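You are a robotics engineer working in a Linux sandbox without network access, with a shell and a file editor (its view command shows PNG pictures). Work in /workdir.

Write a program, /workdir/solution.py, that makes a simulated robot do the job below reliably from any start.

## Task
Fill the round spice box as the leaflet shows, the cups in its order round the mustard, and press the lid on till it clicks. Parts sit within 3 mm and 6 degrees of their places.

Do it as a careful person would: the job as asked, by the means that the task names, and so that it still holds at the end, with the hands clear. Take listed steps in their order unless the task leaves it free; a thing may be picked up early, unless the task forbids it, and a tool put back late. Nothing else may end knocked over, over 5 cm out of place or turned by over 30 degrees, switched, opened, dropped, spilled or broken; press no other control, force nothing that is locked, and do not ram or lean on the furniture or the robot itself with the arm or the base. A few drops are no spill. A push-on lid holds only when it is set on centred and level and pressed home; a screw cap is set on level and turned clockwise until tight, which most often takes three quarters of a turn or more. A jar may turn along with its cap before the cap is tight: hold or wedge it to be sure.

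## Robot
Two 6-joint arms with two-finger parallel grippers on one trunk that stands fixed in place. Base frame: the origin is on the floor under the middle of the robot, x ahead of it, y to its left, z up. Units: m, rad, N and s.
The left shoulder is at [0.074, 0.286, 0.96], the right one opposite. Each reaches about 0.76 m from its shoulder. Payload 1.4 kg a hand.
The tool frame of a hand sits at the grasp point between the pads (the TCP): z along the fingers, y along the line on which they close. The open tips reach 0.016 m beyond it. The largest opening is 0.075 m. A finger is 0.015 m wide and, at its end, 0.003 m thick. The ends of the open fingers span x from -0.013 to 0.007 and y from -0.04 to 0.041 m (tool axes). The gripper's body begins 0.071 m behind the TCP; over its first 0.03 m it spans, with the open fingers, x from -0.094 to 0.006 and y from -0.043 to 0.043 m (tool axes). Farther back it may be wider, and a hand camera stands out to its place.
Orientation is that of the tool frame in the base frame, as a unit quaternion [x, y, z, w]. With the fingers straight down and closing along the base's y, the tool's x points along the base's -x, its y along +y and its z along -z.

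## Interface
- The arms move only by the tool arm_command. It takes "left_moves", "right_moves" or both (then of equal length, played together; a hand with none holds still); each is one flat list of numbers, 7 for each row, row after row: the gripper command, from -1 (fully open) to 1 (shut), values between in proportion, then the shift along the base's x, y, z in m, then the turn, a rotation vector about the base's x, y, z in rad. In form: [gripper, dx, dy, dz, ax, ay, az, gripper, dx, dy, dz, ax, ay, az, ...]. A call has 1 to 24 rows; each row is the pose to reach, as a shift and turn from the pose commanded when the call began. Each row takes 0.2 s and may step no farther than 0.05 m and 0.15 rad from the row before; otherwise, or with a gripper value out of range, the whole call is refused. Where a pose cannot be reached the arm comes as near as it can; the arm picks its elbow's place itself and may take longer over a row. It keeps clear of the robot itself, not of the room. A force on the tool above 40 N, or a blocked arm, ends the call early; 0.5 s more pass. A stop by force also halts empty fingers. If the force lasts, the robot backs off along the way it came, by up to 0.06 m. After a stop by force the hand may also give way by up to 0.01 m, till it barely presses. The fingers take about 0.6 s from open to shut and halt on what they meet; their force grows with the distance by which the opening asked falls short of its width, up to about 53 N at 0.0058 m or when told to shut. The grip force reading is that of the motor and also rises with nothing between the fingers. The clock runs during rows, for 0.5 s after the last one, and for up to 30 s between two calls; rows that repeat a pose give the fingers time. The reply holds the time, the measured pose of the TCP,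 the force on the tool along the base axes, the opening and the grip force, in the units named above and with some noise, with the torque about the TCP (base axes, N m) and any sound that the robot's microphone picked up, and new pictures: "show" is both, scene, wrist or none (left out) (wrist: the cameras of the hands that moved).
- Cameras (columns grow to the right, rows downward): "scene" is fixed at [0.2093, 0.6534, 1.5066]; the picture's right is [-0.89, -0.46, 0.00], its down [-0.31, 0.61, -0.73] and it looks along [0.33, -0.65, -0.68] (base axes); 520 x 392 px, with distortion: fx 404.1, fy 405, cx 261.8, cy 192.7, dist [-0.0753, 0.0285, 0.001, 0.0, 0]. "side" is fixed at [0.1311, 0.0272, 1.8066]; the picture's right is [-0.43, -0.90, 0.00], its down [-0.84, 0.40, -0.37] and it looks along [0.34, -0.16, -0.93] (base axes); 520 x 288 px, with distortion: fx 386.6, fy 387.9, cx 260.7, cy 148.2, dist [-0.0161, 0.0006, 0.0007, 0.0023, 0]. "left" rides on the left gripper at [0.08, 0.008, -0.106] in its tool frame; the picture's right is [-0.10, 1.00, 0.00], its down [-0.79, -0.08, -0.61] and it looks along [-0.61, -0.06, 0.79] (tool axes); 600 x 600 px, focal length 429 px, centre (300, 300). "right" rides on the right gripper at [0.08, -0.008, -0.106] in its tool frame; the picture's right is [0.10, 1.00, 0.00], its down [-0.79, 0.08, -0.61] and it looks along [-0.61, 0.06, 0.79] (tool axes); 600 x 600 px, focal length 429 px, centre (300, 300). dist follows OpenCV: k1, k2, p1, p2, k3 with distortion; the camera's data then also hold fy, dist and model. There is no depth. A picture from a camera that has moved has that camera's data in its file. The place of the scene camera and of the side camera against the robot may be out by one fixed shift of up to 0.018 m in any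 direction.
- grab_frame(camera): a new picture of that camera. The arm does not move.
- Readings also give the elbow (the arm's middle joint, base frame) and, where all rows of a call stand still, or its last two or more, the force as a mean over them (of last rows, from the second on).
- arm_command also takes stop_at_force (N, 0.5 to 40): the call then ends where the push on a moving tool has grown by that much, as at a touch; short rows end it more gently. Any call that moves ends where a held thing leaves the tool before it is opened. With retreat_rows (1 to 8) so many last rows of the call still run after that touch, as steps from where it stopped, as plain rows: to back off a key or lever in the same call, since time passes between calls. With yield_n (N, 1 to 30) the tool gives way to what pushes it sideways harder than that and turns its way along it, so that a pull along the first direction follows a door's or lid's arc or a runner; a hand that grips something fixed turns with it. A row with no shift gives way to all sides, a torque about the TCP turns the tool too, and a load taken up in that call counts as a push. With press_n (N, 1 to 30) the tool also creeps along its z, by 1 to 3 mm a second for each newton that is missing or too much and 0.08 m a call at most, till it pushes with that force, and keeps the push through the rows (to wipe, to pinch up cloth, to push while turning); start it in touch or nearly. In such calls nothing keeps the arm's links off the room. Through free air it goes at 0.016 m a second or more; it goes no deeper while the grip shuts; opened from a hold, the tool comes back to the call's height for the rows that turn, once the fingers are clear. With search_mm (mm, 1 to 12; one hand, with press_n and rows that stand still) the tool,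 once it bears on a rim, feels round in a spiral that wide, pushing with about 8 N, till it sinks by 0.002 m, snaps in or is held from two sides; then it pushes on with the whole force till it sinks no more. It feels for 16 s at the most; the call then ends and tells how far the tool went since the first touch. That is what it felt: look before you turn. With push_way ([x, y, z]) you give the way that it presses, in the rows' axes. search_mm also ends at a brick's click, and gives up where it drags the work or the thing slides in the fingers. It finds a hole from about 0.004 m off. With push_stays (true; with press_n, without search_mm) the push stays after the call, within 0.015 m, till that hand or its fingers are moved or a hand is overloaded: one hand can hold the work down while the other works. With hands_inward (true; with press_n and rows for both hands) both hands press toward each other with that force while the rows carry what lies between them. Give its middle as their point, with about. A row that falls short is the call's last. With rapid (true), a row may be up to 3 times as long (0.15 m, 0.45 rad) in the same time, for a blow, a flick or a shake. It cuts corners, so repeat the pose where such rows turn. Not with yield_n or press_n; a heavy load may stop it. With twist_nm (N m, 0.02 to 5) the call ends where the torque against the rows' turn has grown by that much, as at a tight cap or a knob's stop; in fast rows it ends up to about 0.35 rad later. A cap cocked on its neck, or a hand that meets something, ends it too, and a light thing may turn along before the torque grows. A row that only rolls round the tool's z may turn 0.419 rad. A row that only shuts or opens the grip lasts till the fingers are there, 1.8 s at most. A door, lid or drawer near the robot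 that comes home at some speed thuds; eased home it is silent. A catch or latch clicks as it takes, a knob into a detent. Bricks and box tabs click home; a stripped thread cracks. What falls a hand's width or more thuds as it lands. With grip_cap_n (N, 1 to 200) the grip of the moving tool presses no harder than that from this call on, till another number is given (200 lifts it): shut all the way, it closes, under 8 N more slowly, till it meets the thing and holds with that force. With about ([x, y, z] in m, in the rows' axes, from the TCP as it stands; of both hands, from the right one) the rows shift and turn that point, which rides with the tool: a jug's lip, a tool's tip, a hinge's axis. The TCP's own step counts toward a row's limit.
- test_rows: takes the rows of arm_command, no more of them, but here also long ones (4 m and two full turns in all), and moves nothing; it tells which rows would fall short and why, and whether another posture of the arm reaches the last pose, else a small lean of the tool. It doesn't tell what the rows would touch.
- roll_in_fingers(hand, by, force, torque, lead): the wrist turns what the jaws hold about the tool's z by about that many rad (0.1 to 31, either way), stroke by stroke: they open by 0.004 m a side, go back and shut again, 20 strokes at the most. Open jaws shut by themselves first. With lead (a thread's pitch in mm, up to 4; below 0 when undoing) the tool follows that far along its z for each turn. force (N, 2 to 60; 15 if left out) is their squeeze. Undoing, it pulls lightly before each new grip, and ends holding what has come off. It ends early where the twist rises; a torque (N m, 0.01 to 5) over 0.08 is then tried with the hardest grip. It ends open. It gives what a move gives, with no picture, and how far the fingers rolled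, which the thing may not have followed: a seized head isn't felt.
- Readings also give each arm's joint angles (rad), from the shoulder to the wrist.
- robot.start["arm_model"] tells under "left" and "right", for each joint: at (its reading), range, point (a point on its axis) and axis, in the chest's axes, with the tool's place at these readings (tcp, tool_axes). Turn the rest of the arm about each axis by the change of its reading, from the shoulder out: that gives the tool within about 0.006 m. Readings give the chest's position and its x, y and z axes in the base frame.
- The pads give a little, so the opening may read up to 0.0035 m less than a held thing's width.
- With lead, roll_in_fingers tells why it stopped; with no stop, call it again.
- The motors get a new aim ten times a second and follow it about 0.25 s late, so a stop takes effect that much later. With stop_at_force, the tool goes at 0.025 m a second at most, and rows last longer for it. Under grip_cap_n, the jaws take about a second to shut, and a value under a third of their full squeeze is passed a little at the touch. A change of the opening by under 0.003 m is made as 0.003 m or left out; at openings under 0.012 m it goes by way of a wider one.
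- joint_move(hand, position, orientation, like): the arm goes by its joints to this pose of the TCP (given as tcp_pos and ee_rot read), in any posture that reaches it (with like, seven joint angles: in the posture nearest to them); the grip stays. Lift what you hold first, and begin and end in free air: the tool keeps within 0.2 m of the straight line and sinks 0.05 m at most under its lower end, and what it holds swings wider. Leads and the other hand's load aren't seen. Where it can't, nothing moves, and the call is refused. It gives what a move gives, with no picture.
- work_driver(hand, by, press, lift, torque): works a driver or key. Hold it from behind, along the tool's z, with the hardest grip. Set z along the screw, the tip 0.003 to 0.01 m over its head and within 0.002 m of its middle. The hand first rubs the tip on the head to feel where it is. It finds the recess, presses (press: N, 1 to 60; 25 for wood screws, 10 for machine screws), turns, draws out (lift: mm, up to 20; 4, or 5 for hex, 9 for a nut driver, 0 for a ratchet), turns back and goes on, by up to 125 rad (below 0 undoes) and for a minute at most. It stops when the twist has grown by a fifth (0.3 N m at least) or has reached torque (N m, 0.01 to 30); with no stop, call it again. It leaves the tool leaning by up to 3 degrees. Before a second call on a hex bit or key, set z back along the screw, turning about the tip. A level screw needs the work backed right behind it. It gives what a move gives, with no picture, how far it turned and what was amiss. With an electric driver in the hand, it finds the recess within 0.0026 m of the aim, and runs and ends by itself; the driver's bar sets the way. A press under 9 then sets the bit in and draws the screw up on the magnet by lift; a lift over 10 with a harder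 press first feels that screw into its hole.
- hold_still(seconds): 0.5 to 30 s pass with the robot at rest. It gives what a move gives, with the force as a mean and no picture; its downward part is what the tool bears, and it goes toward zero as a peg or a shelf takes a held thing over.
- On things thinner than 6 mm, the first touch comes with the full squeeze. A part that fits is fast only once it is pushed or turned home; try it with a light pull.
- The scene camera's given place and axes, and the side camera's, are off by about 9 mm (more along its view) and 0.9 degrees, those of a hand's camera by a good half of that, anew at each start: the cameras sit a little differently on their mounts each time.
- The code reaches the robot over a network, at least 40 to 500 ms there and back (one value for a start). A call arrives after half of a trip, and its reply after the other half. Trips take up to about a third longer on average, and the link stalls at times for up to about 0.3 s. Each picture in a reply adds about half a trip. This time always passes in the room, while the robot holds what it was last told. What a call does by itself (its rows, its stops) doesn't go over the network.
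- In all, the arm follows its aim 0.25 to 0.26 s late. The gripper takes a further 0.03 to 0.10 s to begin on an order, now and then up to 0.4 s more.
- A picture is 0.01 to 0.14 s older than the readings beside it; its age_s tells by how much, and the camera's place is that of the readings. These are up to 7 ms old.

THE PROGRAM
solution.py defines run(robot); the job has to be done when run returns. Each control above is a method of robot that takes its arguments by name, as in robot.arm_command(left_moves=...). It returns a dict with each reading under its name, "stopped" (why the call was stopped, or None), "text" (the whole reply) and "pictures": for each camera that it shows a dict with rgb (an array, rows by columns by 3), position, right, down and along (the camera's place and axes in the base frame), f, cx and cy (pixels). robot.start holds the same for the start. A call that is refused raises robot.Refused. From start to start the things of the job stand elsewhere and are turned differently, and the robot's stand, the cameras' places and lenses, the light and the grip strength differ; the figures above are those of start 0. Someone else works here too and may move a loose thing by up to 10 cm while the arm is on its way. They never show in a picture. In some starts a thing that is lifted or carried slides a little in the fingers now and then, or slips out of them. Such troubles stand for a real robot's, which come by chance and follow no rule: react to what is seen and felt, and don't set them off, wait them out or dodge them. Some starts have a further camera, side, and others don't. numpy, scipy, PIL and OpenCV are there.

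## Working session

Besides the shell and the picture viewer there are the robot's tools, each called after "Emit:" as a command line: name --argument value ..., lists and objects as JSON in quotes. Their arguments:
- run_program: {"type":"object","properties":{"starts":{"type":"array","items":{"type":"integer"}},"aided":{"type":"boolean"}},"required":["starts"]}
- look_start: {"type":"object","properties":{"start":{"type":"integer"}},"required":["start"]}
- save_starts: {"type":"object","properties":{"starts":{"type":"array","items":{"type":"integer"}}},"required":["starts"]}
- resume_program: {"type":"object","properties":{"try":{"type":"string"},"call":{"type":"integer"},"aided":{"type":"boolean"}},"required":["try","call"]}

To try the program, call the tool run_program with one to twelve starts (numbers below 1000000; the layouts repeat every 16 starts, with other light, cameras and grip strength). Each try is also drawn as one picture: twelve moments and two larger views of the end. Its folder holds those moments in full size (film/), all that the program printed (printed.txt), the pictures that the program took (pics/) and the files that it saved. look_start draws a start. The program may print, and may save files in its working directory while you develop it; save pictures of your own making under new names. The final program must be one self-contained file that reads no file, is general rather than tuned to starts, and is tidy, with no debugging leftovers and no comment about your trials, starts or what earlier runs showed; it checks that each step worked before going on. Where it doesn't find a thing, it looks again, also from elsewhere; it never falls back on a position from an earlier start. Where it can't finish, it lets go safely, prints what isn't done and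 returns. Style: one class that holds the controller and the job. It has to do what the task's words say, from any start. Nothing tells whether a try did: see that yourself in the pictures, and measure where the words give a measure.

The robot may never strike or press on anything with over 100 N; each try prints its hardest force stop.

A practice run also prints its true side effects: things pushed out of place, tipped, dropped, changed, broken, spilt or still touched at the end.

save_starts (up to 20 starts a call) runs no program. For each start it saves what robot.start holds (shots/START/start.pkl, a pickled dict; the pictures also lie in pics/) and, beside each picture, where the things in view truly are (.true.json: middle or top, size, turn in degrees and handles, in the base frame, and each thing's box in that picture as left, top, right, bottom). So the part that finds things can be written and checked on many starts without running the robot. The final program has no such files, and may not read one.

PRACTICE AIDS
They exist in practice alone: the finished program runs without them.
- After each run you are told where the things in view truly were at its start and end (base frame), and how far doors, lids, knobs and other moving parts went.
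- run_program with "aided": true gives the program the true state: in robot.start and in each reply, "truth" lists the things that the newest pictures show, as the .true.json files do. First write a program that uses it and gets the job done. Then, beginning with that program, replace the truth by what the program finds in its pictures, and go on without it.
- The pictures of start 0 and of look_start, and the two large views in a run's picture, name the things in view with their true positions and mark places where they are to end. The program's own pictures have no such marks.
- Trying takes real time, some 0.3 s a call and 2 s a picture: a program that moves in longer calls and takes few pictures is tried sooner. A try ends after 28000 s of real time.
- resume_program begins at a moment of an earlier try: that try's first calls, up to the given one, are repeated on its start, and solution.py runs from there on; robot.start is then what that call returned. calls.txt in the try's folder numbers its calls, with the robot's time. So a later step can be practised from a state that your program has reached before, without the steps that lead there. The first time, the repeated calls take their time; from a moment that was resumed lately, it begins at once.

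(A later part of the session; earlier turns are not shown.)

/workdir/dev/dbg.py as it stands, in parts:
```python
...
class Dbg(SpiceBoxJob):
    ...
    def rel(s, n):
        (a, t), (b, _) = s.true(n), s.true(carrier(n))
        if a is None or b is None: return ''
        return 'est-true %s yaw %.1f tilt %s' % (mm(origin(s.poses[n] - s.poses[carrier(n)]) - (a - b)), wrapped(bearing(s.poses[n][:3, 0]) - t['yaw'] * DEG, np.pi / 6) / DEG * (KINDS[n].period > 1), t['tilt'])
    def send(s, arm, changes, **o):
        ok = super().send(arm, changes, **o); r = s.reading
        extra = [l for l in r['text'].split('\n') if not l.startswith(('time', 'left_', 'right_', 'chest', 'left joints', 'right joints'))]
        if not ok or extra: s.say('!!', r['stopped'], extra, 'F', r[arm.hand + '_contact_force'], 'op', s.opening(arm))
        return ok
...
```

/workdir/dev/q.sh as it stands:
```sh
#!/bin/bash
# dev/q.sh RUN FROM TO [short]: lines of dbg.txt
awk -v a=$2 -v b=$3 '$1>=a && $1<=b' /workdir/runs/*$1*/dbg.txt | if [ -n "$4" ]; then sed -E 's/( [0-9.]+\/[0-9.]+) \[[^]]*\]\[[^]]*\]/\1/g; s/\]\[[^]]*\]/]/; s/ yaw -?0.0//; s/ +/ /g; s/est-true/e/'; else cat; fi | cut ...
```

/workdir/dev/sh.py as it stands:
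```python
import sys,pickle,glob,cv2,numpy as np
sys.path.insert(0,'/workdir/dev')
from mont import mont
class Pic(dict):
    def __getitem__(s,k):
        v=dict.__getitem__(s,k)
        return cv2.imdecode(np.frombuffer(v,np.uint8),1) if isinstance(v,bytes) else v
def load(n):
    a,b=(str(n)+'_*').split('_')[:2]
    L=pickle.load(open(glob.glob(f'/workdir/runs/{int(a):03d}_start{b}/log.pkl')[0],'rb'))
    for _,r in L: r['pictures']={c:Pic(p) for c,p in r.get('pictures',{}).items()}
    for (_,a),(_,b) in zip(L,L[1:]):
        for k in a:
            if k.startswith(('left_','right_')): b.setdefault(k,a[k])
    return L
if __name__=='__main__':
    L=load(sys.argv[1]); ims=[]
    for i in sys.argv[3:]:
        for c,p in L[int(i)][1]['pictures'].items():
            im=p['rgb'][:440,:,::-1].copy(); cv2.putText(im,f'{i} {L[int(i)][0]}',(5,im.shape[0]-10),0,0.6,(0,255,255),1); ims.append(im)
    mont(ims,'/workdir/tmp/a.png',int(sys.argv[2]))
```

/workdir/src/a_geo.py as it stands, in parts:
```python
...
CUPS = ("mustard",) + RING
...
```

```bash
cd /workdir; for s in 2 3 4 5; do echo == $s; grep -E 'END|!!|LOST|FAILED|cal ' runs/025_start$s/dbg.txt | cut -c1-330; done
```

```text
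== 2
21 cal right 0.7828 [-0.0 -1.1 1.0 -0.9 0.2 -1.9] [-6.0 9.9 -1.5 -5.5 -0.5 -0.3] [75.5 -11.8 -103.7]
358 STEER FAILED
449 STEER FAILED
523 !! stopped in row 1 (right hand): the force on the tool passed its limit at 40 N (the readings are from after the stop); the commanded pose is now the measured one ['stops so far: 1, the hardest at 40 N', 'stopped in row 1 (right hand): the force on the tool passed its limit at 40 N (the readings are from after the stop); th
524 !! None ['stops so far: 1, the hardest at 40 N'] F [-0.6, -0.1, -0.5] op 0.0515
525 !! None ['stops so far: 1, the hardest at 40 N'] F [-1.2, -0.3, -1.3] op 0.075
527 !! None ['stops so far: 1, the hardest at 40 N'] F [0.9, 0.9, 0.0] op 0.075
529 !! None ['stops so far: 1, the hardest at 40 N'] F [-1.1, -1.2, 0.3] op 0.06
530 !! None ['stops so far: 1, the hardest at 40 N'] F [0.0, 0.2, 0.5] op 0.06
532 !! None ['stops so far: 1, the hardest at 40 N'] F [0.3, 0.3, 0.6] op 0.06
534 !! None ['stops so far: 1, the hardest at 40 N'] F [0.3, -0.1, 1.5] op 0.06
536 !! None ['stops so far: 1, the hardest at 40 N'] F [4.1, 4.2, -0.1] op 0.06
537 !! None ['stops so far: 1, the hardest at 40 N'] F [-3.3, -1.5, 0.6] op 0.0473
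538 !! None ['stops so far: 1, the hardest at 40 N'] F [-5.0, -3.4, -0.7] op 0.0473
539 !! None ['stops so far: 1, the hardest at 40 N'] F [4.9, 5.1, 0.7] op 0.0473
540 !! None ['stops so far: 1, the hardest at 40 N'] F [4.0, 3.0, -0.1] op 0.0473
542 !! None ['stops so far: 1, the hardest at 40 N'] F [1.2, 0.4, -0.9] op 0.0473
544 !! None ['stops so far: 1, the hardest at 40 N'] F [-1.9, -2.0, -1.1] op 0.0473
546 !! None ['stops so far: 1, the hardest at 40 N'] F [-1.6, -1.5, -0.3] op 0.0473
548 !! None ['stops so far: 1, the hardest at 40 N'] F [0.0, -0.8, 2.4] op 0.0473
550 !! None ['stops so far: 1, the hardest at 40 N'] F [-1.1, -0.9, -0.5] op 0.0473
552 !! None ['stops so far: 1, the hardest at 40 N'] F [-1.1, -0.1, 0.1] op 0.0473
554 !! None ['stops so far: 1, the hardest at 40 N'] F [-3.0, -3.3, -1.2] op 0.0473
555 !! None ['stops so far: 1, the hardest at 40 N'] F [-0.4, -0.8, 0.0] op 0.0512
556 !! None ['stops so far: 1, the hardest at 40 N'] F [-0.5, 0.2, -0.2] op 0.0512
557 !! None ['stops so far: 1, the hardest at 40 N'] F [-1.0, -0.8, -0.5] op 0.075
559 !! None ['stops so far: 1, the hardest at 40 N'] F [0.0, 0.2, -0.2] op 0.075
561 !! None ['stops so far: 1, the hardest at 40 N'] F [-0.5, 0.0, 0.5] op 0.051
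562 !! None ['stops so far: 1, the hardest at 40 N'] F [-2.1, -2.0, -0.2] op 0.051
564 !! None ['stops so far: 1, the hardest at 40 N'] F [-0.5, -0.6, 0.5] op 0.051
566 !! None ['stops so far: 1, the hardest at 40 N'] F [0.3, 0.5, 0.1] op 0.051
568 !! None ['stops so far: 1, the hardest at 40 N'] F [-0.7, 0.2, 0.4] op 0.051
569 !! None ['stops so far: 1, the hardest at 40 N'] F [1.3, 0.9, 1.4] op 0.047
570 !! None ['stops so far: 1, the hardest at 40 N'] F [-2.2, -2.3, -0.6] op 0.047
571 !! None ['stops so far: 1, the hardest at 40 N'] F [0.4, 1.7, -0.7] op 0.047
572 !! None ['stops so far: 1, the hardest at 40 N'] F [4.8, 2.7, -1.1] op 0.047
574 !! None ['stops so far: 1, the hardest at 40 N'] F [-5.2, -4.6, -0.6] op 0.047
576 !! None ['stops so far: 1, the hardest at 40 N'] F [4.0, 3.0, -0.9] op 0.047
578 !! None ['stops so far: 1, the hardest at 40 N'] F [3.9, 2.6, 0.0] op 0.047
580 !! None ['stops so far: 1, the hardest at 40 N'] F [-6.2, -3.5, 1.1] op 0.047
582 !! None ['stops so far: 1, the hardest at 40 N'] F [-1.0, -0.3, -0.6] op 0.047
584 !! None ['stops so far: 1, the hardest at 40 N'] F [-1.3, -1.7, -0.3] op 0.047
585 !! None ['stops so far: 1, the hardest at 40 N'] F [0.9, 0.6, -0.3] op 0.052
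586 !! None ['stops so far: 1, the hardest at 40 N'] F [-0.9, -0.2, -0.5] op 0.052
587 !! None ['stops so far: 1, the hardest at 40 N'] F [-0.8, -0.9, -1.1] op 0.075
589 !! None ['stops so far: 1, the hardest at 40 N'] F [-1.2, 0.9, -0.4] op 0.075
591 !! None ['stops so far: 1, the hardest at 40 N'] F [0.1, -0.3, 0.2] op 0.069
592 !! None ['stops so far: 1, the hardest at 40 N'] F [-3.5, 1.1, 0.4] op 0.069
594 !! None ['stops so far: 1, the hardest at 40 N'] F [-1.5, 0.8, -0.1] op 0.069
596 !! None ['stops so far: 1, the hardest at 40 N'] F [1.4, -0.2, -0.7] op 0.069
598 !! None ['stops so far: 1, the hardest at 40 N'] F [0.4, -1.3, 0.3] op 0.069
600 !! None ['stops so far: 1, the hardest at 40 N'] F [1.8, -1.3, -1.1] op 0.069
601 !! None ['stops so far: 1, the hardest at 40 N'] F [0.3, -1.1, 1.8] op 0.046
602 !! None ['stops so far: 1, the hardest at 40 N'] F [1.4, 0.4, -1.9] op 0.046
603 !! None ['stops so far: 1, the hardest at 40 N'] F [2.8, 2.2, -0.3] op 0.046
604 !! None ['stops so far: 1, the hardest at 40 N'] F [2.6, 2.6, 0.9] op 0.046
606 !! None ['stops so far: 1, the hardest at 40 N'] F [-4.0, -2.8, 0.0] op 0.046
608 !! None ['stops so far: 1, the hardest at 40 N'] F [0.9, 0.4, 0.6] op 0.046
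610 !! None ['stops so far: 1, the hardest at 40 N'] F [-0.5, -1.4, 4.6] op 0.046
612 !! None ['stops so far: 1, the hardest at 40 N'] F [-0.1, -0.1, 0.0] op 0.046
614 !! None ['stops so far: 1, the hardest at 40 N'] F [0.3, -1.2, -0.2] op 0.046
615 !! None ['stops so far: 1, the hardest at 40 N'] F [-0.2, 0.9, -0.6] op 0.052
616 !! None ['stops so far: 1, the hardest at 40 N'] F [-0.7, -0.6, -0.8] op 0.052
617 !! None ['stops so far: 1, the hardest at 40 N'] F [-0.9, -2.0, -0.3] op 0.075
619 !! None ['stops so far: 1, the hardest at 40 N'] F [0.1, 0.9, 0.2] op 0.075
620 !! None ['stops so far: 1, the hardest at 40 N'] F [-1.9, 1.1, 0.1] op 0.075
622 !! None ['stops so far: 1, the hardest at 40 N'] F [1.1, -1.1, 0.6] op 0.075
624 !! None ['stops so far: 1, the hardest at 40 N'] F [-1.0, 2.1, -0.7] op 0.075
626 !! None ['stops so far: 1, the hardest at 40 N'] F [-1.2, 1.4, -1.0] op 0.075
628 !! None ['stops so far: 1, the hardest at 40 N'] F [2.5, -1.6, 0.9] op 0.075
630 !! None ['stops so far: 1, the hardest at 40 N'] F [-4.5, 2.9, -0.5] op 0.075
632 !! None ['stops so far: 1, the hardest at 40 N'] F [1.3, -0.6, -0.3] op 0.075
634 !! None ['stops so far: 1, the hardest at 40 N'] F [-1.3, 2.7, 0.1] op 0.075
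636 !! None ['stops so far: 1, the hardest at 40 N'] F [0.0, 1.0, -0.2] op 0.075
638 !! None ['stops so far: 1, the hardest at 40 N'] F [-2.5, 1.0, -1.0] op 0.075
639 cal left 0.7787 [-0.0 1.1 0.2 4.9 0.4 -0.7] [-25.0 -2.5 -1.9 -1.9 -8.5 3.7] [82.7 7.2 -103.4]
640 !! None ['stops so far: 1, the hardest at 40 N'] F [0.2, 0.6, -0.2] op 0.075
642 !! None ['stops so far: 1, the hardest at 40 N'] F [1.5, -2.2, -0.6] op 0.075
644 !! None ['stops so far: 1, the hardest at 40 N'] F [-2.4, 0.6, -0.4] op 0.075
646 !! None ['stops so far: 1, the hardest at 40 N'] F [-2.4, -0.3, -1.5] op 0.075
648 !! None ['stops so far: 1, the hardest at 40 N'] F [0.8, 0.4, 0.8] op 0.075
650 !! None ['stops so far: 1, the hardest at 40 N'] F [-0.9, -0.6, -0.5] op 0.075
651 !! None ['stops so far: 1, the hardest at 40 N'] F [-0.9, 0.3, -1.1] op 0.075
653 !! None ['stops so far: 1, the hardest at 40 N'] F [-3.4, 1.7, -1.2] op 0.075
655 !! None ['stops so far: 1, the hardest at 40 N'] F [-1.4, 1.4, -1.3] op 0.075
657 !! None ['stops so far: 1, the hardest at 40 N'] F [-2.1, -1.0, -1.8] op 0.075
659 !! None ['stops so far: 1, the hardest at 40 N'] F [-2.1, 0.4, -1.2] op 0.075
661 !! None ['stops so far: 1, the hardest at 40 N'] F [0.0, 0.0, 0.0] op 0.075
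663 !! None ['stops so far: 1, the hardest at 40 N'] F [-0.6, 0.5, 0.3] op 0.075
665 !! None ['stops so far: 1, the hardest at 40 N'] F [-5.7, -3.0, -2.8] op 0.075
666 !! None ['stops so far: 1, the hardest at 40 N'] F [-5.5, -2.9, -2.9] op 0.075
668 !! None ['stops so far: 1, the hardest at 40 N'] F [0.2, 0.9, 0.1] op 0.075
670 !! None ['stops so far: 1, the hardest at 40 N'] F [-2.0, -1.2, 0.3] op 0.075
672 !! None ['stops so far: 1, the hardest at 40 N'] F [0.3, 0.5, 0.0] op 0.0345
673 !! None ['stops so far: 1, the hardest at 40 N'] F [0.0, 0.9, -0.1] op 0.0345
675 !! None ['stops so far: 1, the hardest at 40 N'] F [0.3, 0.6, 0.6] op 0.0345
677 !! None ['stops so far: 1, the hardest at 40 N'] F [0.0, -0.4, 1.2] op 0.0345
679 !! None ['stops so far: 1, the hardest at 40 N'] F [0.0, -0.8, 0.8] op 0.0345
681 !! None ['stops so far: 1, the hardest at 40 N'] F [-1.4, 0.1, -0.8] op 0.0345
682 !! None ['stops so far: 1, the hardest at 40 N'] F [0.1, -0.9, 0.9] op 0.019
683 !! None ['stops so far: 1, the hardest at 40 N'] F [0.2, -0.5, 0.3] op 0.075
685 !! None ['stops so far: 1, the hardest at 40 N'] F [0.2, -0.1, -1.8] op 0.019
686 !! None ['stops so far: 1, the hardest at 40 N'] F [-1.6, 1.4, -0.7] op 0.019
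687 !! None ['stops so far: 1, the hardest at 40 N'] F [-1.2, 0.9, -0.2] op 0.019
689 !! None ['stops so far: 1, the hardest at 40 N'] F [3.7, -2.7, 0.0] op 0.019
691 !! None ['stops so far: 1, the hardest at 40 N'] F [-1.3, 0.9, -1.9] op 0.019
693 !! None ['stops so far: 1, the hardest at 40 N'] F [0.5, -0.5, -1.1] op 0.019
695 !! None ['stops so far: 1, the hardest at 40 N'] F [1.4, -2.0, 1.0] op 0.019
697 !! None ['stops so far: 1, the hardest at 40 N'] F [-3.9, 1.4, 0.1] op 0.019
698 !! None ['stops so far: 1, the hardest at 40 N'] F [-0.3, 0.1, 0.4] op 0.034
699 !! None ['stops so far: 1, the hardest at 40 N'] F [-3.7, 2.9, -0.7] op 0.034
700 !! None ['stops so far: 1, the hardest at 40 N'] F [0.7, 0.0, -0.7] op 0.034
702 !! None ['stops so far: 1, the hardest at 40 N'] F [-0.8, -1.1, -0.5] op 0.075
704 !! None ['stops so far: 1, the hardest at 40 N'] F [-0.9, -1.9, -1.1] op 0.075
706 !! None ['stops so far: 1, the hardest at 40 N'] F [0.0, 0.0, 0.5] op 0.075
708 !! None ['stops so far: 1, the hardest at 40 N'] F [-1.6, 1.5, -0.6] op 0.075
710 !! None ['stops so far: 1, the hardest at 40 N'] F [-2.0, 0.0, 0.1] op 0.075
712 !! None ['stops so far: 1, the hardest at 40 N'] F [1.7, -0.1, 0.2] op 0.021
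713 !! None ['stops so far: 1, the hardest at 40 N'] F [0.0, 0.4, 0.5] op 0.021
714 !! None ['stops so far: 1, the hardest at 40 N'] F [0.6, -0.2, 0.5] op 0.021
716 !! None ['stops so far: 1, the hardest at 40 N'] F [-1.0, -0.8, 0.5] op 0.021
718 !! None ['stops so far: 1, the hardest at 40 N'] F [0.2, 0.1, 0.7] op 0.021
720 !! None ['stops so far: 1, the hardest at 40 N'] F [-0.2, 0.1, 0.1] op 0.021
722 !! None ['stops so far: 1, the hardest at 40 N'] F [-8.8, 0.2, 1.3] op 0.021
724 !! None ['stops so far: 1, the hardest at 40 N'] F [-0.3, 0.7, 0.2] op 0.021
726 !! None ['stops so far: 1, the hardest at 40 N'] F [7.7, -0.3, -0.9] op 0.021
727 !! None ['stops so far: 1, the hardest at 40 N'] F [2.5, -1.1, 0.4] op 0.008
728 !! None ['stops so far: 1, the hardest at 40 N'] F [0.5, -0.5, 0.1] op 0.008
729 !! None ['stops so far: 1, the hardest at 40 N'] F [-1.3, -1.9, -0.4] op 0.008
730 !! None ['stops so far: 1, the hardest at 40 N'] F [0.0, -0.3, -0.8] op 0.008
732 !! None ['stops so far: 1, the hardest at 40 N'] F [-1.0, 0.8, 0.4] op 0.008
734 !! None ['stops so far: 1, the hardest at 40 N'] F [-0.7, 0.2, 0.3] op 0.008
736 !! None ['stops so far: 1, the hardest at 40 N'] F [0.2, -0.2, 0.8] op 0.008
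738 !! None ['stops so far: 1, the hardest at 40 N'] F [2.7, 3.2, 3.8] op 0.008
740 !! None ['stops so far: 1, the hardest at 40 N'] F [-0.1, -0.4, 0.5] op 0.008
742 !! None ['stops so far: 1, the hardest at 40 N'] F [0.0, 0.7, 1.1] op 0.008
744 !! None ['stops so far: 1, the hardest at 40 N'] F [-0.8, -0.1, -0.2] op 0.008
745 !! None ['stops so far: 1, the hardest at 40 N'] F [0.3, -0.1, -1.0] op 0.013
746 !! None ['stops so far: 1, the hardest at 40 N'] F [-0.8, -1.7, -1.0] op 0.013
747 !! None ['stops so far: 1, the hardest at 40 N'] F [-1.4, -1.3, -0.1] op 0.075
749 !! None ['stops so far: 1, the hardest at 40 N'] F [-1.7, -0.1, -0.9] op 0.075
751 !! None ['stops so far: 1, the hardest at 40 N'] F [-0.6, -0.3, 0.1] op 0.075
753 !! None ['stops so far: 1, the hardest at 40 N'] F [-2.5, 1.0, -0.2] op 0.03
754 !! None ['stops so far: 1, the hardest at 40 N'] F [-0.4, 0.8, 0.1] op 0.03
756 !! None ['stops so far: 1, the hardest at 40 N'] F [-0.4, -0.5, 0.6] op 0.03
758 !! None ['stops so far: 1, the hardest at 40 N'] F [-2.3, 0.3, 0.4] op 0.03
760 !! None ['stops so far: 1, the hardest at 40 N'] F [4.7, 1.1, 0.7] op 0.03
762 !! None ['stops so far: 1, the hardest at 40 N'] F [-7.9, -1.0, 0.9] op 0.03
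763 !! None ['stops so far: 1, the hardest at 40 N'] F [1.4, 0.5, 1.0] op 0.013
764 !! None ['stops so far: 1, the hardest at 40 N'] F [0.6, -1.5, -1.0] op 0.013
765 !! None ['stops so far: 1, the hardest at 40 N'] F [-2.4, -1.4, -0.4] op 0.013
766 !! None ['stops so far: 1, the hardest at 40 N'] F [-7.5, -5.2, -1.5] op 0.013
768 !! None ['stops so far: 1, the hardest at 40 N'] F [0.5, 0.2, 0.0] op 0.013
770 !! None ['stops so far: 1, the hardest at 40 N'] F [1.6, 1.6, 0.0] op 0.013
772 !! None ['stops so far: 1, the hardest at 40 N'] F [-1.0, -0.9, 0.0] op 0.013
774 !! None ['stops so far: 1, the hardest at 40 N'] F [4.8, 2.1, 0.8] op 0.013
776 !! None ['stops so far: 1, the hardest at 40 N'] F [2.1, 1.6, 0.1] op 0.013
778 !! None ['stops so far: 1, the hardest at 40 N'] F [-7.3, -3.9, 1.7] op 0.013
780 !! None ['stops so far: 1, the hardest at 40 N'] F [1.1, 1.8, 0.9] op 0.013
782 !! None ['stops so far: 1, the hardest at 40 N'] F [1.1, 0.6, 2.1] op 0.013
784 !! None ['stops so far: 1, the hardest at 40 N'] F [-1.4, -0.1, -0.1] op 0.013
785 !! None ['stops so far: 1, the hardest at 40 N'] F [-1.8, -1.1, 0.2] op 0.018
786 !! None ['stops so far: 1, the hardest at 40 N'] F [0.9, -0.3, -0.6] op 0.018
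787 !! None ['stops so far: 1, the hardest at 40 N'] F [-0.3, -0.4, 0.4] op 0.018
788 !! None ['stops so far: 1, the hardest at 40 N'] F [0.2, -0.3, -0.6] op 0.075
790 !! None ['stops so far: 1, the hardest at 40 N'] F [-1.3, 0.2, -0.2] op 0.075
792 !! None ['stops so far: 1, the hardest at 40 N'] F [-0.8, 0.6, -0.1] op 0.03
793 !! None ['stops so far: 1, the hardest at 40 N'] F [-4.8, 0.4, 0.7] op 0.03
795 !! None ['stops so far: 1, the hardest at 40 N'] F [-0.4, -0.8, -0.2] op 0.03
797 !! None ['stops so far: 1, the hardest at 40 N'] F [0.0, -1.0, 0.3] op 0.03
799 !! None ['stops so far: 1, the hardest at 40 N'] F [-0.1, -0.2, 0.4] op 0.03
801 !! None ['stops so far: 1, the hardest at 40 N'] F [-4.3, -0.4, 0.4] op 0.03
802 !! None ['stops so far: 1, the hardest at 40 N'] F [-0.7, 0.2, 0.3] op 0.0132
803 !! None ['stops so far: 1, the hardest at 40 N'] F [-0.9, 0.9, -0.6] op 0.0132
804 !! None ['stops so far: 1, the hardest at 40 N'] F [-0.7, -1.6, 0.0] op 0.0132
805 !! None ['stops so far: 1, the hardest at 40 N'] F [-0.4, -0.7, -0.4] op 0.0132
807 !! None ['stops so far: 1, the hardest at 40 N'] F [0.5, -0.5, -0.1] op 0.0132
809 !! None ['stops so far: 1, the hardest at 40 N'] F [0.5, -0.2, 1.3] op 0.0132
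811 !! None ['stops so far: 1, the hardest at 40 N'] F [-0.3, 1.1, 0.3] op 0.0132
813 !! None ['stops so far: 1, the hardest at 40 N'] F [-2.0, -0.8, 0.3] op 0.0132
815 !! None ['stops so far: 1, the hardest at 40 N'] F [-1.2, -1.0, 3.1] op 0.0132
817 !! None ['stops so far: 1, the hardest at 40 N'] F [0.9, 1.3, 1.4] op 0.0132
819 !! None ['stops so far: 1, the hardest at 40 N'] F [-0.3, 0.4, 0.1] op 0.0132
821 !! None ['stops so far: 1, the hardest at 40 N'] F [0.1, -0.2, 0.5] op 0.0132
823 !! None ['stops so far: 1, the hardest at 40 N'] F [-1.9, -1.0, -0.5] op 0.0132
824 !! None ['stops so far: 1, the hardest at 40 N'] F [0.0, -1.3, -0.6] op 0.0173
825 !! None ['stops so far: 1, the hardest at 40 N'] F [-0.5, 0.0, -0.8] op 0.0173
826 !! None ['stops so far: 1, the hardest at 40 N'] F [0.3, -0.6, -0.2] op 0.0173
827 !! None ['stops so far: 1, the hardest at 40 N'] F [0.4, 0.1, -0.4] op 0.0745
829 !! None ['stops so far: 1, the hardest at 40 N'] F [1.5, -0.4, 0.6] op 0.0745
830 !! None ['stops so far: 1, the hardest at 40 N'] F [-7.5, -1.3, -1.4] op 0.075
832 !! None ['stops so far: 1, the hardest at 40 N'] F [-1.2, 0.2, 0.1] op 0.05
833 !! None ['stops so far: 1, the hardest at 40 N'] F [0.8, -0.7, 1.4] op 0.05
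835 !! None ['stops so far: 1, the hardest at 40 N'] F [1.4, 0.0, -0.8] op 0.05
837 !! None ['stops so far: 1, the hardest at 40 N'] F [5.1, 1.9, 1.7] op 0.05
839 !! None ['stops so far: 1, the hardest at 40 N'] F [2.0, 0.5, 0.2] op 0.05
841 !! None ['stops so far: 1, the hardest at 40 N'] F [0.3, 0.5, -0.8] op 0.05
843 !! None ['stops so far: 1, the hardest at 40 N'] F [1.1, 0.1, 1.1] op 0.05
845 !! None ['stops so far: 1, the hardest at 40 N'] F [2.3, 0.7, 0.7] op 0.05
846 !! None ['stops so far: 1, the hardest at 40 N'] F [0.3, 0.8, 0.0] op 0.0245
847 !! None ['stops so far: 1, the hardest at 40 N'] F [-1.4, -0.5, 0.1] op 0.0745
849 !! None ['stops so far: 1, the hardest at 40 N'] F [-10.2, -3.4, -3.9] op 0.0245
850 !! None ['stops so far: 1, the hardest at 40 N'] F [-0.2, 1.4, -1.8] op 0.0245
851 !! None ['stops so far: 1, the hardest at 40 N'] F [0.3, 1.0, -1.5] op 0.0245
853 !! None ['stops so far: 1, the hardest at 40 N'] F [1.2, -1.6, -1.4] op 0.0245
855 !! None ['stops so far: 1, the hardest at 40 N'] F [0.3, 0.1, -1.9] op 0.0245
857 !! None ['stops so far: 1, the hardest at 40 N'] F [0.8, -0.1, -0.8] op 0.0245
859 !! None ['stops so far: 1, the hardest at 40 N'] F [0.8, -0.5, -1.3] op 0.0245
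861 !! None ['stops so far: 1, the hardest at 40 N'] F [-0.2, 0.5, -0.4] op 0.0245
863 !! stopped in row 6 (left hand): it sank and bears again, or is held from two sides; the commanded pose is now the measured one ['the left tool went since the first touch: [-0.0023, 0.0004, -0.0025]', 'heard: snap', 'stops so far: 1, the hardest at 40 N', 'stopped in row 6 (left hand): it sank and bears again, or is held fro
864 !! None ['the left tool went since the first touch: [0.0007, -0.0005, -0.0016]', 'stops so far: 1, the hardest at 40 N'] F [-1.1, 0.0, 9.2] op 0.0248
865 !! None ['the left tool went since the first touch: [0.0006, -0.0003, -0.0014]', 'stops so far: 1, the hardest at 40 N'] F [-1.2, -1.9, 9.8] op 0.0248
866 !! None ['stops so far: 1, the hardest at 40 N'] F [-1.0, -0.5, 6.4] op 0.0248
867 !! None ["left hand out of reach, approached as far as the arm can: row 1 (row 1: the arm can't take that pose from this posture; short by 0.0 m and 0.07 rad)", 'stops so far: 1, the hardest at 40 N'] F [0.3, 0.2, -0.2] op 0.0398
868 !! None ['stops so far: 1, the hardest at 40 N'] F [-0.6, 0.5, 0.6] op 0.0398
869 !! None ['stops so far: 1, the hardest at 40 N'] F [2.4, -3.3, -0.8] op 0.0398
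870 !! None ['stops so far: 1, the hardest at 40 N'] F [-0.3, 0.0, -0.3] op 0.0398
872 !! None ['stops so far: 1, the hardest at 40 N'] F [-0.8, -0.8, 0.1] op 0.0398
873 !! None ['stops so far: 1, the hardest at 40 N'] F [-0.8, 1.2, -0.7] op 0.0745
873 END real 1858 s, sim 1790 s {'mustard': 4, 'urad dal': 2, 'chilli': 2, 'turmeric': 2, 'chana dal': 2, 'fennel': 2}
== 3
21 cal right 0.7836 [-0.0 -1.1 0.8 -0.0 -0.1 2.4] [-5.1 4.5 -8.0 -13.3 -6.1 0.3] [78.7 -4.9 -106.3]
407 cal left 0.7887 [0.0 -1.7 0.1 -1.4 1.3 2.9] [7.0 29.9 7.7 -5.2 -6.1 0.9] [84.8 12.5 -105.5]
488 LOST  plate 0.78/0.84 [-0.2 0.0 -0.1][0.0 0.0 0.1] box 0.33/1.00 [-0.1 0.3 -0.8][-0.1 -0.2 -0.1]
711 !! None ['the left tool went since the first touch: [0.0003, -0.0006, -0.0019]'] F [-2.5, 1.5, 8.1] op 0.0246
712 !! None ['the left tool went since the first touch: [0.0, -0.0005, -0.0002]'] F [-2.1, 0.6, 8.3] op 0.0246
713 !! None ['the left tool went since the first touch: [-0.0001, -0.0004, -0.0003]'] F [-0.6, -0.4, 9.0] op 0.0248
759 STEER FAILED
762 LOST  lid 0.85/0.86 [0.3 0.6 0.1][0.1 0.1 0.0] box 0.00/0.00 [0.0 0.0 0.0][0.0 0.0 0.0]
802 STEER FAILED
805 LOST  lid 0.84/0.89 [-1.0 -0.7 -0.2][0.0 0.1 -0.0] box 0.00/0.00 [0.0 0.0 0.0][0.0 0.0 0.0]
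845 STEER FAILED
848 LOST  lid 0.83/0.89 [-0.6 -1.2 0.1][0.1 -0.1 0.1] box 0.00/0.00 [0.0 0.0 0.0][0.0 0.0 0.0]
888 STEER FAILED
891 LOST  lid 0.83/0.90 [-0.2 -0.1 0.5][-0.1 0.0 -0.1] box 0.00/0.00 [0.0 0.0 0.0][0.0 0.0 0.0]
931 STEER FAILED
934 LOST  lid 0.84/0.87 [0.7 0.6 0.4][-0.1 -0.1 -0.0] box 0.00/0.00 [0.0 0.0 0.0][0.0 0.0 0.0]
936 END real 1940 s, sim 1796 s {'urad dal': 2, 'fennel': 2, 'plate': 2, 'second stick': 3, 'lid': 6}
== 4
21 cal right 0.7816 [0.0 -1.0 1.0 -0.7 0.8 2.3] [-8.3 11.3 3.1 0.4 1.1 -0.9] [86.8 -7.9 -106.6]
324 cal left 0.7830 [0.0 -0.3 0.2 -0.9 -2.0 1.5] [-6.7 12.8 4.4 -1.0 0.5 0.1] [78.7 12.3 -104.1]
520 !! stopped in row 6 (left hand): it sank and bears again, or is held from two sides; the commanded pose is now the measured one ['the left tool went since the first touch: [-0.0024, 0.0008, -0.0019]', 'heard: snap', 'stopped in row 6 (left hand): it sank and bears again, or is held from two sides; the commanded pose is now t
521 !! None ['the left tool went since the first touch: [0.0007, -0.0004, -0.0009]'] F [-1.3, 0.8, 8.4] op 0.0252
522 !! None ['the left tool went since the first touch: [0.0005, -0.0002, -0.0008]'] F [0.2, -0.2, 7.9] op 0.0252
530 END real 1181 s, sim 1107 s {}
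== 5
21 cal right 0.7824 [0.0 -0.4 0.4 1.8 -0.1 -2.6] [-11.5 0.0 -4.9 -6.2 -2.6 0.0] [82.9 -8.1 -109.0]
330 STEER FAILED
373 STEER FAILED
429 cal left 0.7771 [-0.0 -0.3 1.5 -1.4 -0.7 2.5] [-7.7 9.6 4.5 9.0 -2.9 -0.2] [79.1 12.5 -104.6]
514 LOST  spoon 0.57/0.63 [-0.6 -0.3 0.2][-0.1 -0.1 0.2]
514 STEER FAILED
667 !! stopped in row 6 (left hand): it sank and bears again, or is held from two sides; the commanded pose is now the measured one ['the left tool went since the first touch: [-0.002, 0.0002, -0.0025]', 'heard: snap', 'stopped in row 6 (left hand): it sank and bears again, or is held from two sides; the commanded pose is now th
668 !! None ['the left tool went since the first touch: [0.0006, -0.0003, -0.001]'] F [-0.6, 0.2, 8.3] op 0.0247
669 !! None ['the left tool went since the first touch: [0.0005, -0.0002, -0.0009]'] F [-1.9, 0.8, 7.8] op 0.0247
677 END real 1497 s, sim 1440 s {'chana dal': 3, 'spoon': 2}
```

```bash
cd /workdir
sed -i "s/'left joints', 'right joints'))\]/'left joints', 'right joints', 'stops so', 'stopped in'))]/" dev/dbg.py; sed -i "/!! None \['stops so far/d" runs/025_start2/dbg.txt; grep -E 'PICK|packed|FAILED|!!' runs/025_start2/dbg.txt | awk '$1<530' | sed -E 's/\]\[[^]]*\]/]/; s/ yaw -?0.0//; s/ +/ /g; s/est-true/e/; s/ tilt 0//' | cut -c1-100
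```

```text
62 PICK mustard try 1 [495.3 -283.3 782.8] t 168.3
100 packed mustard False [-2.0 0.8 0.0] e [-0.1 -0.1 0.0]
102 PICK mustard try 2 [422.0 4.5 784.0] t 233.4
132 packed mustard True [-1.7 0.2 0.0] e [0.2 0.1 0.0]
134 PICK urad dal try 1 [582.3 -183.5 782.1] t 288.6
162 packed mustard True [-1.8 0.2 0.0] e [0.3 0.2 0.0]
162 packed urad dal True [-0.4 0.7 0.0] e [-0.3 0.8 0.5]
164 PICK chilli try 1 [496.0 -183.7 783.1] t 343.6
192 packed mustard True [-1.7 0.0 0.0] e [0.2 0.2 0.0]
192 packed urad dal True [0.1 0.9 0.0] e [-0.4 0.8 0.4]
192 packed chilli True [-0.5 0.2 0.0] e [-0.1 -0.2 0.2]
194 PICK turmeric try 1 [410.6 -183.3 783.7] t 398.4
234 packed mustard True [-0.4 0.1 0.0] e [-0.7 0.3 0.0]
234 packed urad dal True [0.5 1.3 0.0] e [-0.4 0.5 0.5]
234 packed chilli True [-0.0 -0.0 -0.0] e [-0.5 -0.3 0.3]
234 packed turmeric True [1.1 0.1 -0.0] e [0.6 0.2 -0.2]
236 PICK chana dal try 1 [410.0 -282.6 782.9] t 469.3
274 packed mustard True [-0.4 0.1 0.0] e [-0.7 0.2 0.0]
274 packed urad dal True [0.5 1.4 0.0] e [-0.3 0.6 0.3]
274 packed chilli True [-0.0 -0.0 -0.0] e [-0.3 -0.2 0.1]
274 packed turmeric True [1.2 -0.0 -0.0] e [0.7 0.0 -0.2]
274 packed chana dal True [-0.1 0.7 0.0] e [-0.7 -0.3 -0.3]
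276 PICK fennel try 1 [494.8 -382.3 782.9] t 544.5
312 packed mustard True [-0.4 0.1 0.0] e [-0.7 0.2 0.0]
312 packed urad dal True [-0.4 0.8 0.0] e [-0.3 0.4 0.4]
312 packed chilli True [-1.1 0.5 0.0] e [-0.5 -0.2 0.1]
312 packed turmeric True [1.0 1.0 -0.0] e [0.6 0.3 -0.3]
312 packed chana dal False [-2.2 0.7 0.0] e [0.1 -0.5 -0.4]
312 packed fennel True [-0.5 -0.4 0.0] e [-0.5 0.3 -0.1]
314 PICK chana dal try 2 [470.5 -6.2 783.5] t 611.5
358 STEER FAILED
367 packed mustard False [1.2 -5.8 -0.0] e [-0.2 -0.0 0.0]
367 packed urad dal False [-2.6 -3.2 -10.5] e [0.6 3.1 -10.1]
367 packed chilli False [-2.2 0.4 -0.0] e [0.6 0.3 0.2]
367 packed turmeric False [-2.4 -2.2 -0.0] e [0.2 0.2 -0.2]
367 packed chana dal False [-2.1 -1.5 -0.0] e [-0.3 -0.3 -0.4]
367 packed fennel False [4.6 -0.7 -0.0] e [-0.5 0.2 -0.2]
369 PICK mustard try 3 [423.8 7.1 784.6] t 708.6
409 packed mustard True [0.2 0.4 0.0] e [0.1 -0.4 -0.0]
409 packed urad dal True [0.9 -1.5 -0.0] e [-0.4 -0.7 0.4]
409 packed chilli False [-2.1 0.2 0.0] e [0.3 0.0 0.3]
409 packed turmeric False [-1.8 -3.2 -0.0] e [0.3 0.0 -0.1]
409 packed chana dal False [-3.6 -0.2 0.0] e [-0.2 -1.0 -0.4]
409 packed fennel False [3.9 -0.1 -0.0] e [-0.5 -0.4 -0.3]
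411 PICK chilli try 2 [413.1 52.6 785.0] t 778.5
449 STEER FAILED
454 packed mustard True [0.2 0.5 0.0] e [0.2 -0.5 -0.0]
454 packed urad dal True [0.9 -1.5 -0.0] e [-0.4 0.2 0.3]
454 packed chilli True [-2.3 0.4 0.0] e [0.6 0.0 0.1]
454 packed turmeric False [-1.9 -2.8 -0.0] e [0.6 -0.1 -0.2]
454 packed chana dal False [-3.3 -0.1 0.0] e [-0.2 -0.3 -0.3]
454 packed fennel False [4.0 -0.3 -0.0] e [-0.7 -0.4 -0.1]
456 PICK turmeric try 2 [459.6 47.6 784.7] t 847.6
492 packed mustard False [6.8 1.2 -0.0] e [-0.5 0.0 -0.0]
492 packed urad dal True [0.8 -1.4 -0.0] e [-0.4 0.3 0.3]
492 packed chilli False [1.9 -3.4 -0.0] e [0.1 0.2 0.1]
492 packed turmeric True [0.8 1.8 0.0] e [0.4 -0.2 -0.2]
492 packed chana dal True [-1.4 1.7 0.0] e [-0.1 -0.0 -0.3]
492 packed fennel False [4.6 -0.6 -0.0] e [-1.4 0.4 -0.1]
494 PICK mustard try 4 [428.1 0.2 783.7] t 911.9
523 !! stopped in row 1 (right hand): the force on the tool passed its limit at 40 N (the readings a
526 packed mustard True [0.8 0.5 -0.0] e [-0.2 0.0 0.0]
526 packed urad dal False [12.0 4.7 5.4] e [-1.9 -1.8 5.8]
526 packed chilli True [0.7 -1.8 0.0] e [0.1 0.5 0.1]
526 packed turmeric True [0.7 -0.9 0.0] e [0.5 -0.1 -0.2]
526 packed chana dal True [-0.1 2.1 0.0] e [0.3 -0.5 -0.3]
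526 packed fennel False [4.8 -1.3 -0.1] e [-0.3 0.7 -0.1]
528 PICK urad dal try 2 [381.1 11.1 785.5] t 974.1
```

```bash
cd /workdir && dev/q.sh 025_start2 74 132 s | cut -c1-120; echo; dev/q.sh 025_start2 288 360 s | cut -c1-120;  dev/q.sh 025_start2 506 524 s | cut -c1-120
```

```text
77 at [2.1 -1.0 54.1] musta 0.87/0.78 box 0.86/0.55 e [-0.0 -0.0 -0.9] tilt 1 Fz -1
79 at [-0.5 -1.3 47.3] musta 0.88/0.78 box 0.79/0.58 e [0.4 -0.3 -0.7] tilt 1 Fz 0
81 at [0.7 0.3 50.5] musta 0.89/0.78 box 0.82/0.59 e [-0.3 0.3 -0.5] tilt 1 Fz -1
83 at [0.6 1.4 27.9] box 0.86/0.59 e [-0.4 0.5 -0.1] tilt 0 Fz -1
85 at [0.3 0.5 26.8] box 0.87/0.58 e [0.3 -0.5 -0.2] tilt 0 Fz 0
87 at [0.8 0.4 8.0] box 0.85/0.54 e [-0.3 0.4 0.0] tilt 0 Fz -0
89 TOUCH [1.3 -0.9 -0.0] held [-1.0 -0.7 1.9][0.1 0.3 0.1] box 0.71/0.40 musta 0.53/0.76 e [0.3 -0.9 -0.0] tilt 0 Fz 4
91 at [-0.1 0.3 1.8] box 0.85/0.46 e [-1.1 -0.6 1.8] tilt 0 Fz 1
93 at [0.4 0.8 1.8] box 0.85/0.47 e [-1.6 -0.1 1.8] tilt 0 Fz 3
95 at [0.6 0.1 1.7] box 0.84/0.46 e [-1.4 -0.9 1.7] tilt 0 Fz 0
97 fingers 0.0515 0.0517 0.1
100 notice box 1 True 0.66 0.66 0.66
100 notice mustard 1 True 
100 packed mustard False [-2.0 0.8 0.0] e [-0.1 -0.1 0.0] tilt 0
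102 notice mustard 1 True 
102 PICK mustard try 2 [422.0 4.5 784.0] t 233.4
102 plan op 0.07 tilt 6 lean 0 leeway 33.4
105 at [1.4 0.3 39.3] musta 0.84/1.00 Fz 0
107 at [0.9 -0.0 20.4] musta 0.85/1.00 Fz 0
109 at [0.9 0.1 2.7] musta 0.84/1.00 Fz 1
111 at [1.0 -0.3 1.3] musta 0.84/1.00 Fz 0
113 fingers 0 0.0465 16.0
117 at [-0.3 0.9 49.5] musta 0.87/0.78 box 0.84/0.58 e [-0.4 -0.0 -0.5] tilt 1 Fz -0
119 at [0.5 1.0 26.2] box 0.86/0.58 e [-0.5 0.0 0.2] tilt 1 Fz -0
121 at [1.0 -0.7 8.5] box 0.84/0.53 e [-0.0 0.3 -0.5] tilt 0 Fz -0
123 at [-0.1 0.2 6.5] box 0.84/0.55 e [-0.1 0.2 -0.5] tilt 0 Fz 0
125 TOUCH [0.5 0.7 -0.0] held [0.0 -0.0 0.3][-0.3 0.3 -0.0] box 0.85/0.46 musta 0.89/0.78 e [-0.5 -0.3 -0.0] tilt 0 Fz 2
127 at [0.5 0.3 0.0] box 0.85/0.45 e [-0.6 0.3 0.0] tilt 0 Fz 1
129 fingers 0.0515 0.0515 0.0
132 notice box 1 True 0.64 0.64 0.63 0.21
132 notice mustard 1 True 
132 packed mustard True [-1.7 0.2 0.0] e [0.2 0.1 0.0] tilt 0

289 at [0.5 -1.1 53.1] fenne 0.86/0.79 box 0.87/0.52 e [-1.2 -0.7 -0.4] tilt 1 Fz -0
291 at [0.2 -0.4 25.0] box 0.91/0.53 e [-0.3 -0.0 -0.5] tilt 0 Fz -0
293 at [1.7 0.1 8.6] box 0.94/0.44 e [-0.9 0.5 0.0] tilt 0 Fz 1
295 at [-0.2 0.2 7.5] box 0.94/0.45 e [-0.7 0.6 -0.1] tilt 0 Fz -1
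297 TOUCH [-0.4 0.6 0.0] held [-0.0 0.0 0.1][-0.2 -0.0 -0.0] box 0.89/0.41 fenne 0.79/0.78 e [-0.6 0.1 -0.5] tilt 0 Fz 3
299 at [-1.6 -2.1 0.0] box 0.88/0.41 e [-1.0 0.4 -0.6] tilt 0 Fz 1
301 at [0.5 -1.5 -0.0] box 0.86/0.40 e [-0.8 -0.0 -0.5] tilt 0 Fz 0
303 at [1.1 -1.0 0.0] box 0.88/0.40 e [-1.0 -0.4 -0.5] tilt 0 Fz 0
305 at [0.1 -1.8 -0.2] box 0.88/0.40 e [-1.0 -0.2 -0.8] tilt 0 Fz -0
307 at [0.5 0.6 -0.1] box 0.85/0.42 e [-0.7 0.2 -0.6] tilt 0 Fz 2
309 fingers 0.0515 0.052 0.0
312 notice box 1 True 0.74 0.74 0.30 0.30 0.30 0.29
312 notice mustard 6 True 
312 packed mustard True [-0.4 0.1 0.0] e [-0.7 0.2 0.0] tilt 0
312 packed urad dal True [-0.4 0.8 0.0] e [-0.3 0.4 0.4] tilt 0
312 packed chilli True [-1.1 0.5 0.0] e [-0.5 -0.2 0.1] tilt 0
312 packed turmeric True [1.0 1.0 -0.0] e [0.6 0.3 -0.3] tilt 0
312 packed chana dal False [-2.2 0.7 0.0] e [0.1 -0.5 -0.4] tilt 0
312 packed fennel True [-0.5 -0.4 0.0] e [-0.5 0.3 -0.1] tilt 0
314 notice chana dal 6 True 
314 PICK chana dal try 2 [470.5 -6.2 783.5] t 611.5
314 plan op 0.0515 tilt 10 lean -0 leeway 16.6
317 at [0.6 0.1 40.4] chana 0.82/1.00 Fz 0
319 at [1.4 0.1 22.1] chana 0.83/1.00 Fz 1
321 at [1.4 -0.2 4.5] chana 0.85/0.93 Fz 2
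323 at [1.0 -0.4 3.7] chana 0.81/0.93 Fz 3
325 at [1.3 0.0 4.2] chana 0.86/0.93 Fz 2
327 at [0.2 -0.2 2.4] chana 0.79/0.93 Fz 2
329 fingers 0 0.0467 15.7
334 at [-1.5 -0.4 50.3] chana 0.85/0.81 box 0.82/0.58 e [-0.4 -1.0 -0.2] tilt 1 Fz -0
336 at [-1.2 1.1 49.9] chana 0.81/0.81 box 0.84/0.58 e [-0.2 -1.7 0.5] tilt 0 Fz 0
338 at [0.0 0.8 50.7] chana 0.85/0.81 box 0.83/0.58 e [0.0 -1.0 0.2] tilt 1 Fz 1
340 at [0.1 0.2 25.5] box 0.86/0.58 e [-0.8 -0.3 0.0] tilt 0 Fz -1
342 at [-1.4 0.5 7.5] box 0.87/0.55 e [0.7 -0.1 0.2] tilt 1 Fz 0
344 at [-1.3 0.5 7.8] box 0.85/0.55 e [0.7 -0.5 -0.6] tilt 0 Fz 0
346 TOUCH [-3.7 -0.4 0.0] held [-0.1 0.2 0.0][-0.0 -0.5 -0.0] box 0.66/0.50 chana 0.99/0.79 e [0.3 -0.4 -0.4] tilt 0 Fz 
348 at [-3.1 0.6 1.9] box 0.65/0.52 e [-0.2 -0.4 -0.6] tilt 1 Fz -0
350 at [-3.2 -0.4 1.9] box 0.66/0.51 e [-0.3 -0.3 -0.4] tilt 1 Fz 1
352 at [-3.7 -0.2 0.2] box 0.66/0.51 e [-0.7 -0.3 -0.1] tilt 1 Fz -0
354 at [-3.7 0.3 -0.0] box 0.66/0.51 e [0.3 -0.6 -0.3] tilt 0 Fz 0
356 at [-3.6 0.5 -0.2] box 0.64/0.51 e [0.3 -0.6 -0.5] tilt 0 Fz 2
358 at [-3.1 1.4 1.1] box 0.65/0.52 e [-0.1 -0.8 -0.3] tilt 0 Fz 1
358 STEER FAILED
509 at [1.7 -1.7 50.8] musta 0.85/0.78 box 0.88/0.58 e [-0.3 0.4 0.8] tilt 1 Fz -0
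511 at [0.0 -0.5 49.2] musta 0.86/0.78 box 0.88/0.58 e [-0.0 -0.5 0.2] tilt 0 Fz 0
513 at [0.6 -0.1 26.1] box 0.89/0.64 e [-0.4 -0.0 0.1] tilt 0 Fz 0
515 at [0.3 -1.1 7.0] box 0.87/0.65 e [-0.7 1.0 0.0] tilt 0 Fz -2
517 TOUCH [-0.2 -1.0 -0.0] held [-0.0 -0.1 0.1][0.1 -0.1 0.0] box 0.82/0.65 musta 0.97/0.77 e [0.8 0.1 -0.0] tilt 0 Fz -
519 at [0.7 0.6 2.5] box 0.83/0.65 e [0.7 0.6 -0.5] tilt 0 Fz 1
521 at [-0.0 0.0 2.0] box 0.84/0.65 e [-0.1 0.1 -0.0] tilt 0 Fz 1
523 !! stopped in row 1 (right hand): the force on the tool passed its limit at 40 N (the readings are from after the st
523 fingers 0.0515 0.0512 0.0
```

```bash
cd /workdir && cat > dev/cupstat.py <<'E'
"""python3 dev/cupstat.py RUN... : how cups truly move during each placing"""
exec(open('/workdir/dev/dv.py').read())
for run in sys.argv[1:]:
    L=load(run); T={}; last=None; print('==',run)
    for i,(tag,r) in enumerate(L):
        old=dict(T)
        for t in r.get('truth',[]):
            for n in CUPS+('round',):
                if t['name'].startswith(n): T[n]=np.array(t['centre'])*1000
        mv=[(n,T[n]-old[n]) for n in old if norm((T[n]-old[n])[:2])>1.2 and T[n][2]<765 and old[n][2]<765 and 'round' in T and norm((T[n]-T['round'])[:2])<70]
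        if mv and i>60: print(i,'/'.join(tag.split('/')[-4:])[:30],' '.join('%s(%d,%d)'%(n[:4],d[0],d[1]) for n,d in mv))
E
python3 dev/cupstat.py 25_3 25_4 25_5 | head -70; for s in 3 4 5; do grep -E 'packed (mu|ur|ch|tu|fe|cu)' runs/025_start$s/dbg.txt | tail -7 | sed -E 's/\]\[[^]]*\]/]/; s/ yaw.*//; s/est-true/e/; s/ +/ /g'; done
```

```text
== 25_3
84 steer/move/<genexpr>/send must(-3,-1)
86 steer/move/<genexpr>/send must(2,1)
89 let_go/set_fingers/set_fingers must(1,1)
118 steer/move/<genexpr>/send urad(-2,-1)
120 steer/move/<genexpr>/send urad(1,1)
186 steer/move/<genexpr>/send turm(-1,-1)
240 let_go/set_fingers/set_fingers chan(1,1)
242 rise/move/<genexpr>/send chan(-1,-1)
308 steer/move/<genexpr>/send cumi(-2,-2)
310 steer/move/<genexpr>/send cumi(1,2)
313 let_go/set_fingers/set_fingers urad(0,2) fenn(3,0)
380 steer/move/<genexpr>/send fenn(1,1)
383 let_go/set_fingers/set_fingers chan(1,1)
711 pack/pack/press_lid/send chan(1,1)
== 25_4
91 steer/move/<genexpr>/send must(-2,-1)
93 steer/move/<genexpr>/send must(1,2)
97 steer/move/<genexpr>/send must(-2,-2)
163 steer/move/<genexpr>/send chil(-1,-1)
165 steer/move/<genexpr>/send chil(1,-1)
197 steer/move/<genexpr>/send turm(-1,-1)
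199 steer/move/<genexpr>/send turm(2,1)
227 steer/move/<genexpr>/send chan(-1,-1)
295 steer/move/<genexpr>/send cumi(-1,-1)
297 steer/move/<genexpr>/send cumi(1,1)
300 let_go/set_fingers/set_fingers urad(0,2)
520 pack/pack/press_lid/send roun(-1,2) must(-2,2) turm(-1,2) chil(-2,2) urad(-2,2) cumi(-1,2) fenn(-2,2) chan(-1,2)
521 pack/pack/press_lid/send must(1,-1) urad(1,-1) fenn(1,-1)
522 pack/pack/press_lid/send roun(1,-1) cumi(1,-1)
== 25_5
95 steer/move/<genexpr>/send must(-2,-2)
125 steer/move/<genexpr>/send urad(-1,-1)
129 steer/move/<genexpr>/send urad(0,2)
209 steer/move/<genexpr>/send turm(-1,-1)
248 steer/move/<genexpr>/send chan(-1,-1)
250 steer/move/<genexpr>/send chan(1,1)
283 steer/move/<genexpr>/send fenn(-1,-1)
285 steer/move/<genexpr>/send fenn(3,2) chan(1,1)
313 steer/move/<genexpr>/send chan(-1,-1)
319 steer/move/<genexpr>/send chan(1,1)
402 steer/move/<genexpr>/send cumi(-2,-2)
667 pack/pack/press_lid/send roun(-1,2) must(-1,2) turm(-1,2) chil(-2,2) urad(-2,2) cumi(-1,1) fenn(-1,2) chan(-1,1)
668 pack/pack/press_lid/send chil(1,-1) urad(1,-1)
669 pack/pack/press_lid/send fenn(1,-1)
386 packed mustard True [-0.9 -0.2 -0.0] e [-0.6 -0.1 0.0]
386 packed urad dal True [1.2 0.2 0.0] e [-0.6 0.3 0.2]
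386 packed chilli True [-1.0 -1.0 -0.0] e [0.1 0.4 0.5]
386 packed turmeric True [0.0 0.4 0.0] e [-0.5 0.5 0.3]
386 packed chana dal True [-1.7 -0.4 -0.0] e [-0.3 0.3 -0.2]
386 packed fennel True [-0.5 -0.2 -0.0] e [-0.2 -0.3 -0.5]
386 packed cumin True [-0.6 -0.5 -0.0] e [-0.3 0.3 -0.3]
303 packed mustard True [1.0 0.4 0.0] e [-0.4 0.0 0.0]
303 packed urad dal True [-0.5 -0.9 -0.0] e [-0.3 0.5 0.2]
303 packed chilli True [0.4 0.8 0.0] e [-0.4 0.8 0.5]
303 packed turmeric True [0.2 -0.1 0.0] e [-0.0 0.2 0.3]
303 packed chana dal True [-0.3 -0.0 -0.0] e [0.1 -0.1 -0.2]
303 packed fennel True [0.7 1.4 0.0] e [-0.8 0.0 -0.5]
303 packed cumin True [-0.7 -0.5 -0.0] e [-0.1 0.7 -0.3]
408 packed mustard True [0.4 -0.1 0.0] e [-0.3 -0.2 0.0]
408 packed urad dal True [-0.5 0.3 0.0] e [0.5 -0.1 -0.0]
408 packed chilli True [-1.0 0.7 -0.0] e [0.8 -0.3 0.3]
408 packed turmeric True [-1.5 0.3 -0.0] e [-0.0 -0.4 0.3]
408 packed chana dal True [-2.5 0.3 -0.0] e [0.0 -1.1 0.0]
408 packed fennel True [-0.5 0.3 -0.0] e [-0.0 -0.2 -0.3]
408 packed cumin True [-0.3 0.3 0.0] e [-0.3 -0.6 -0.3]
```

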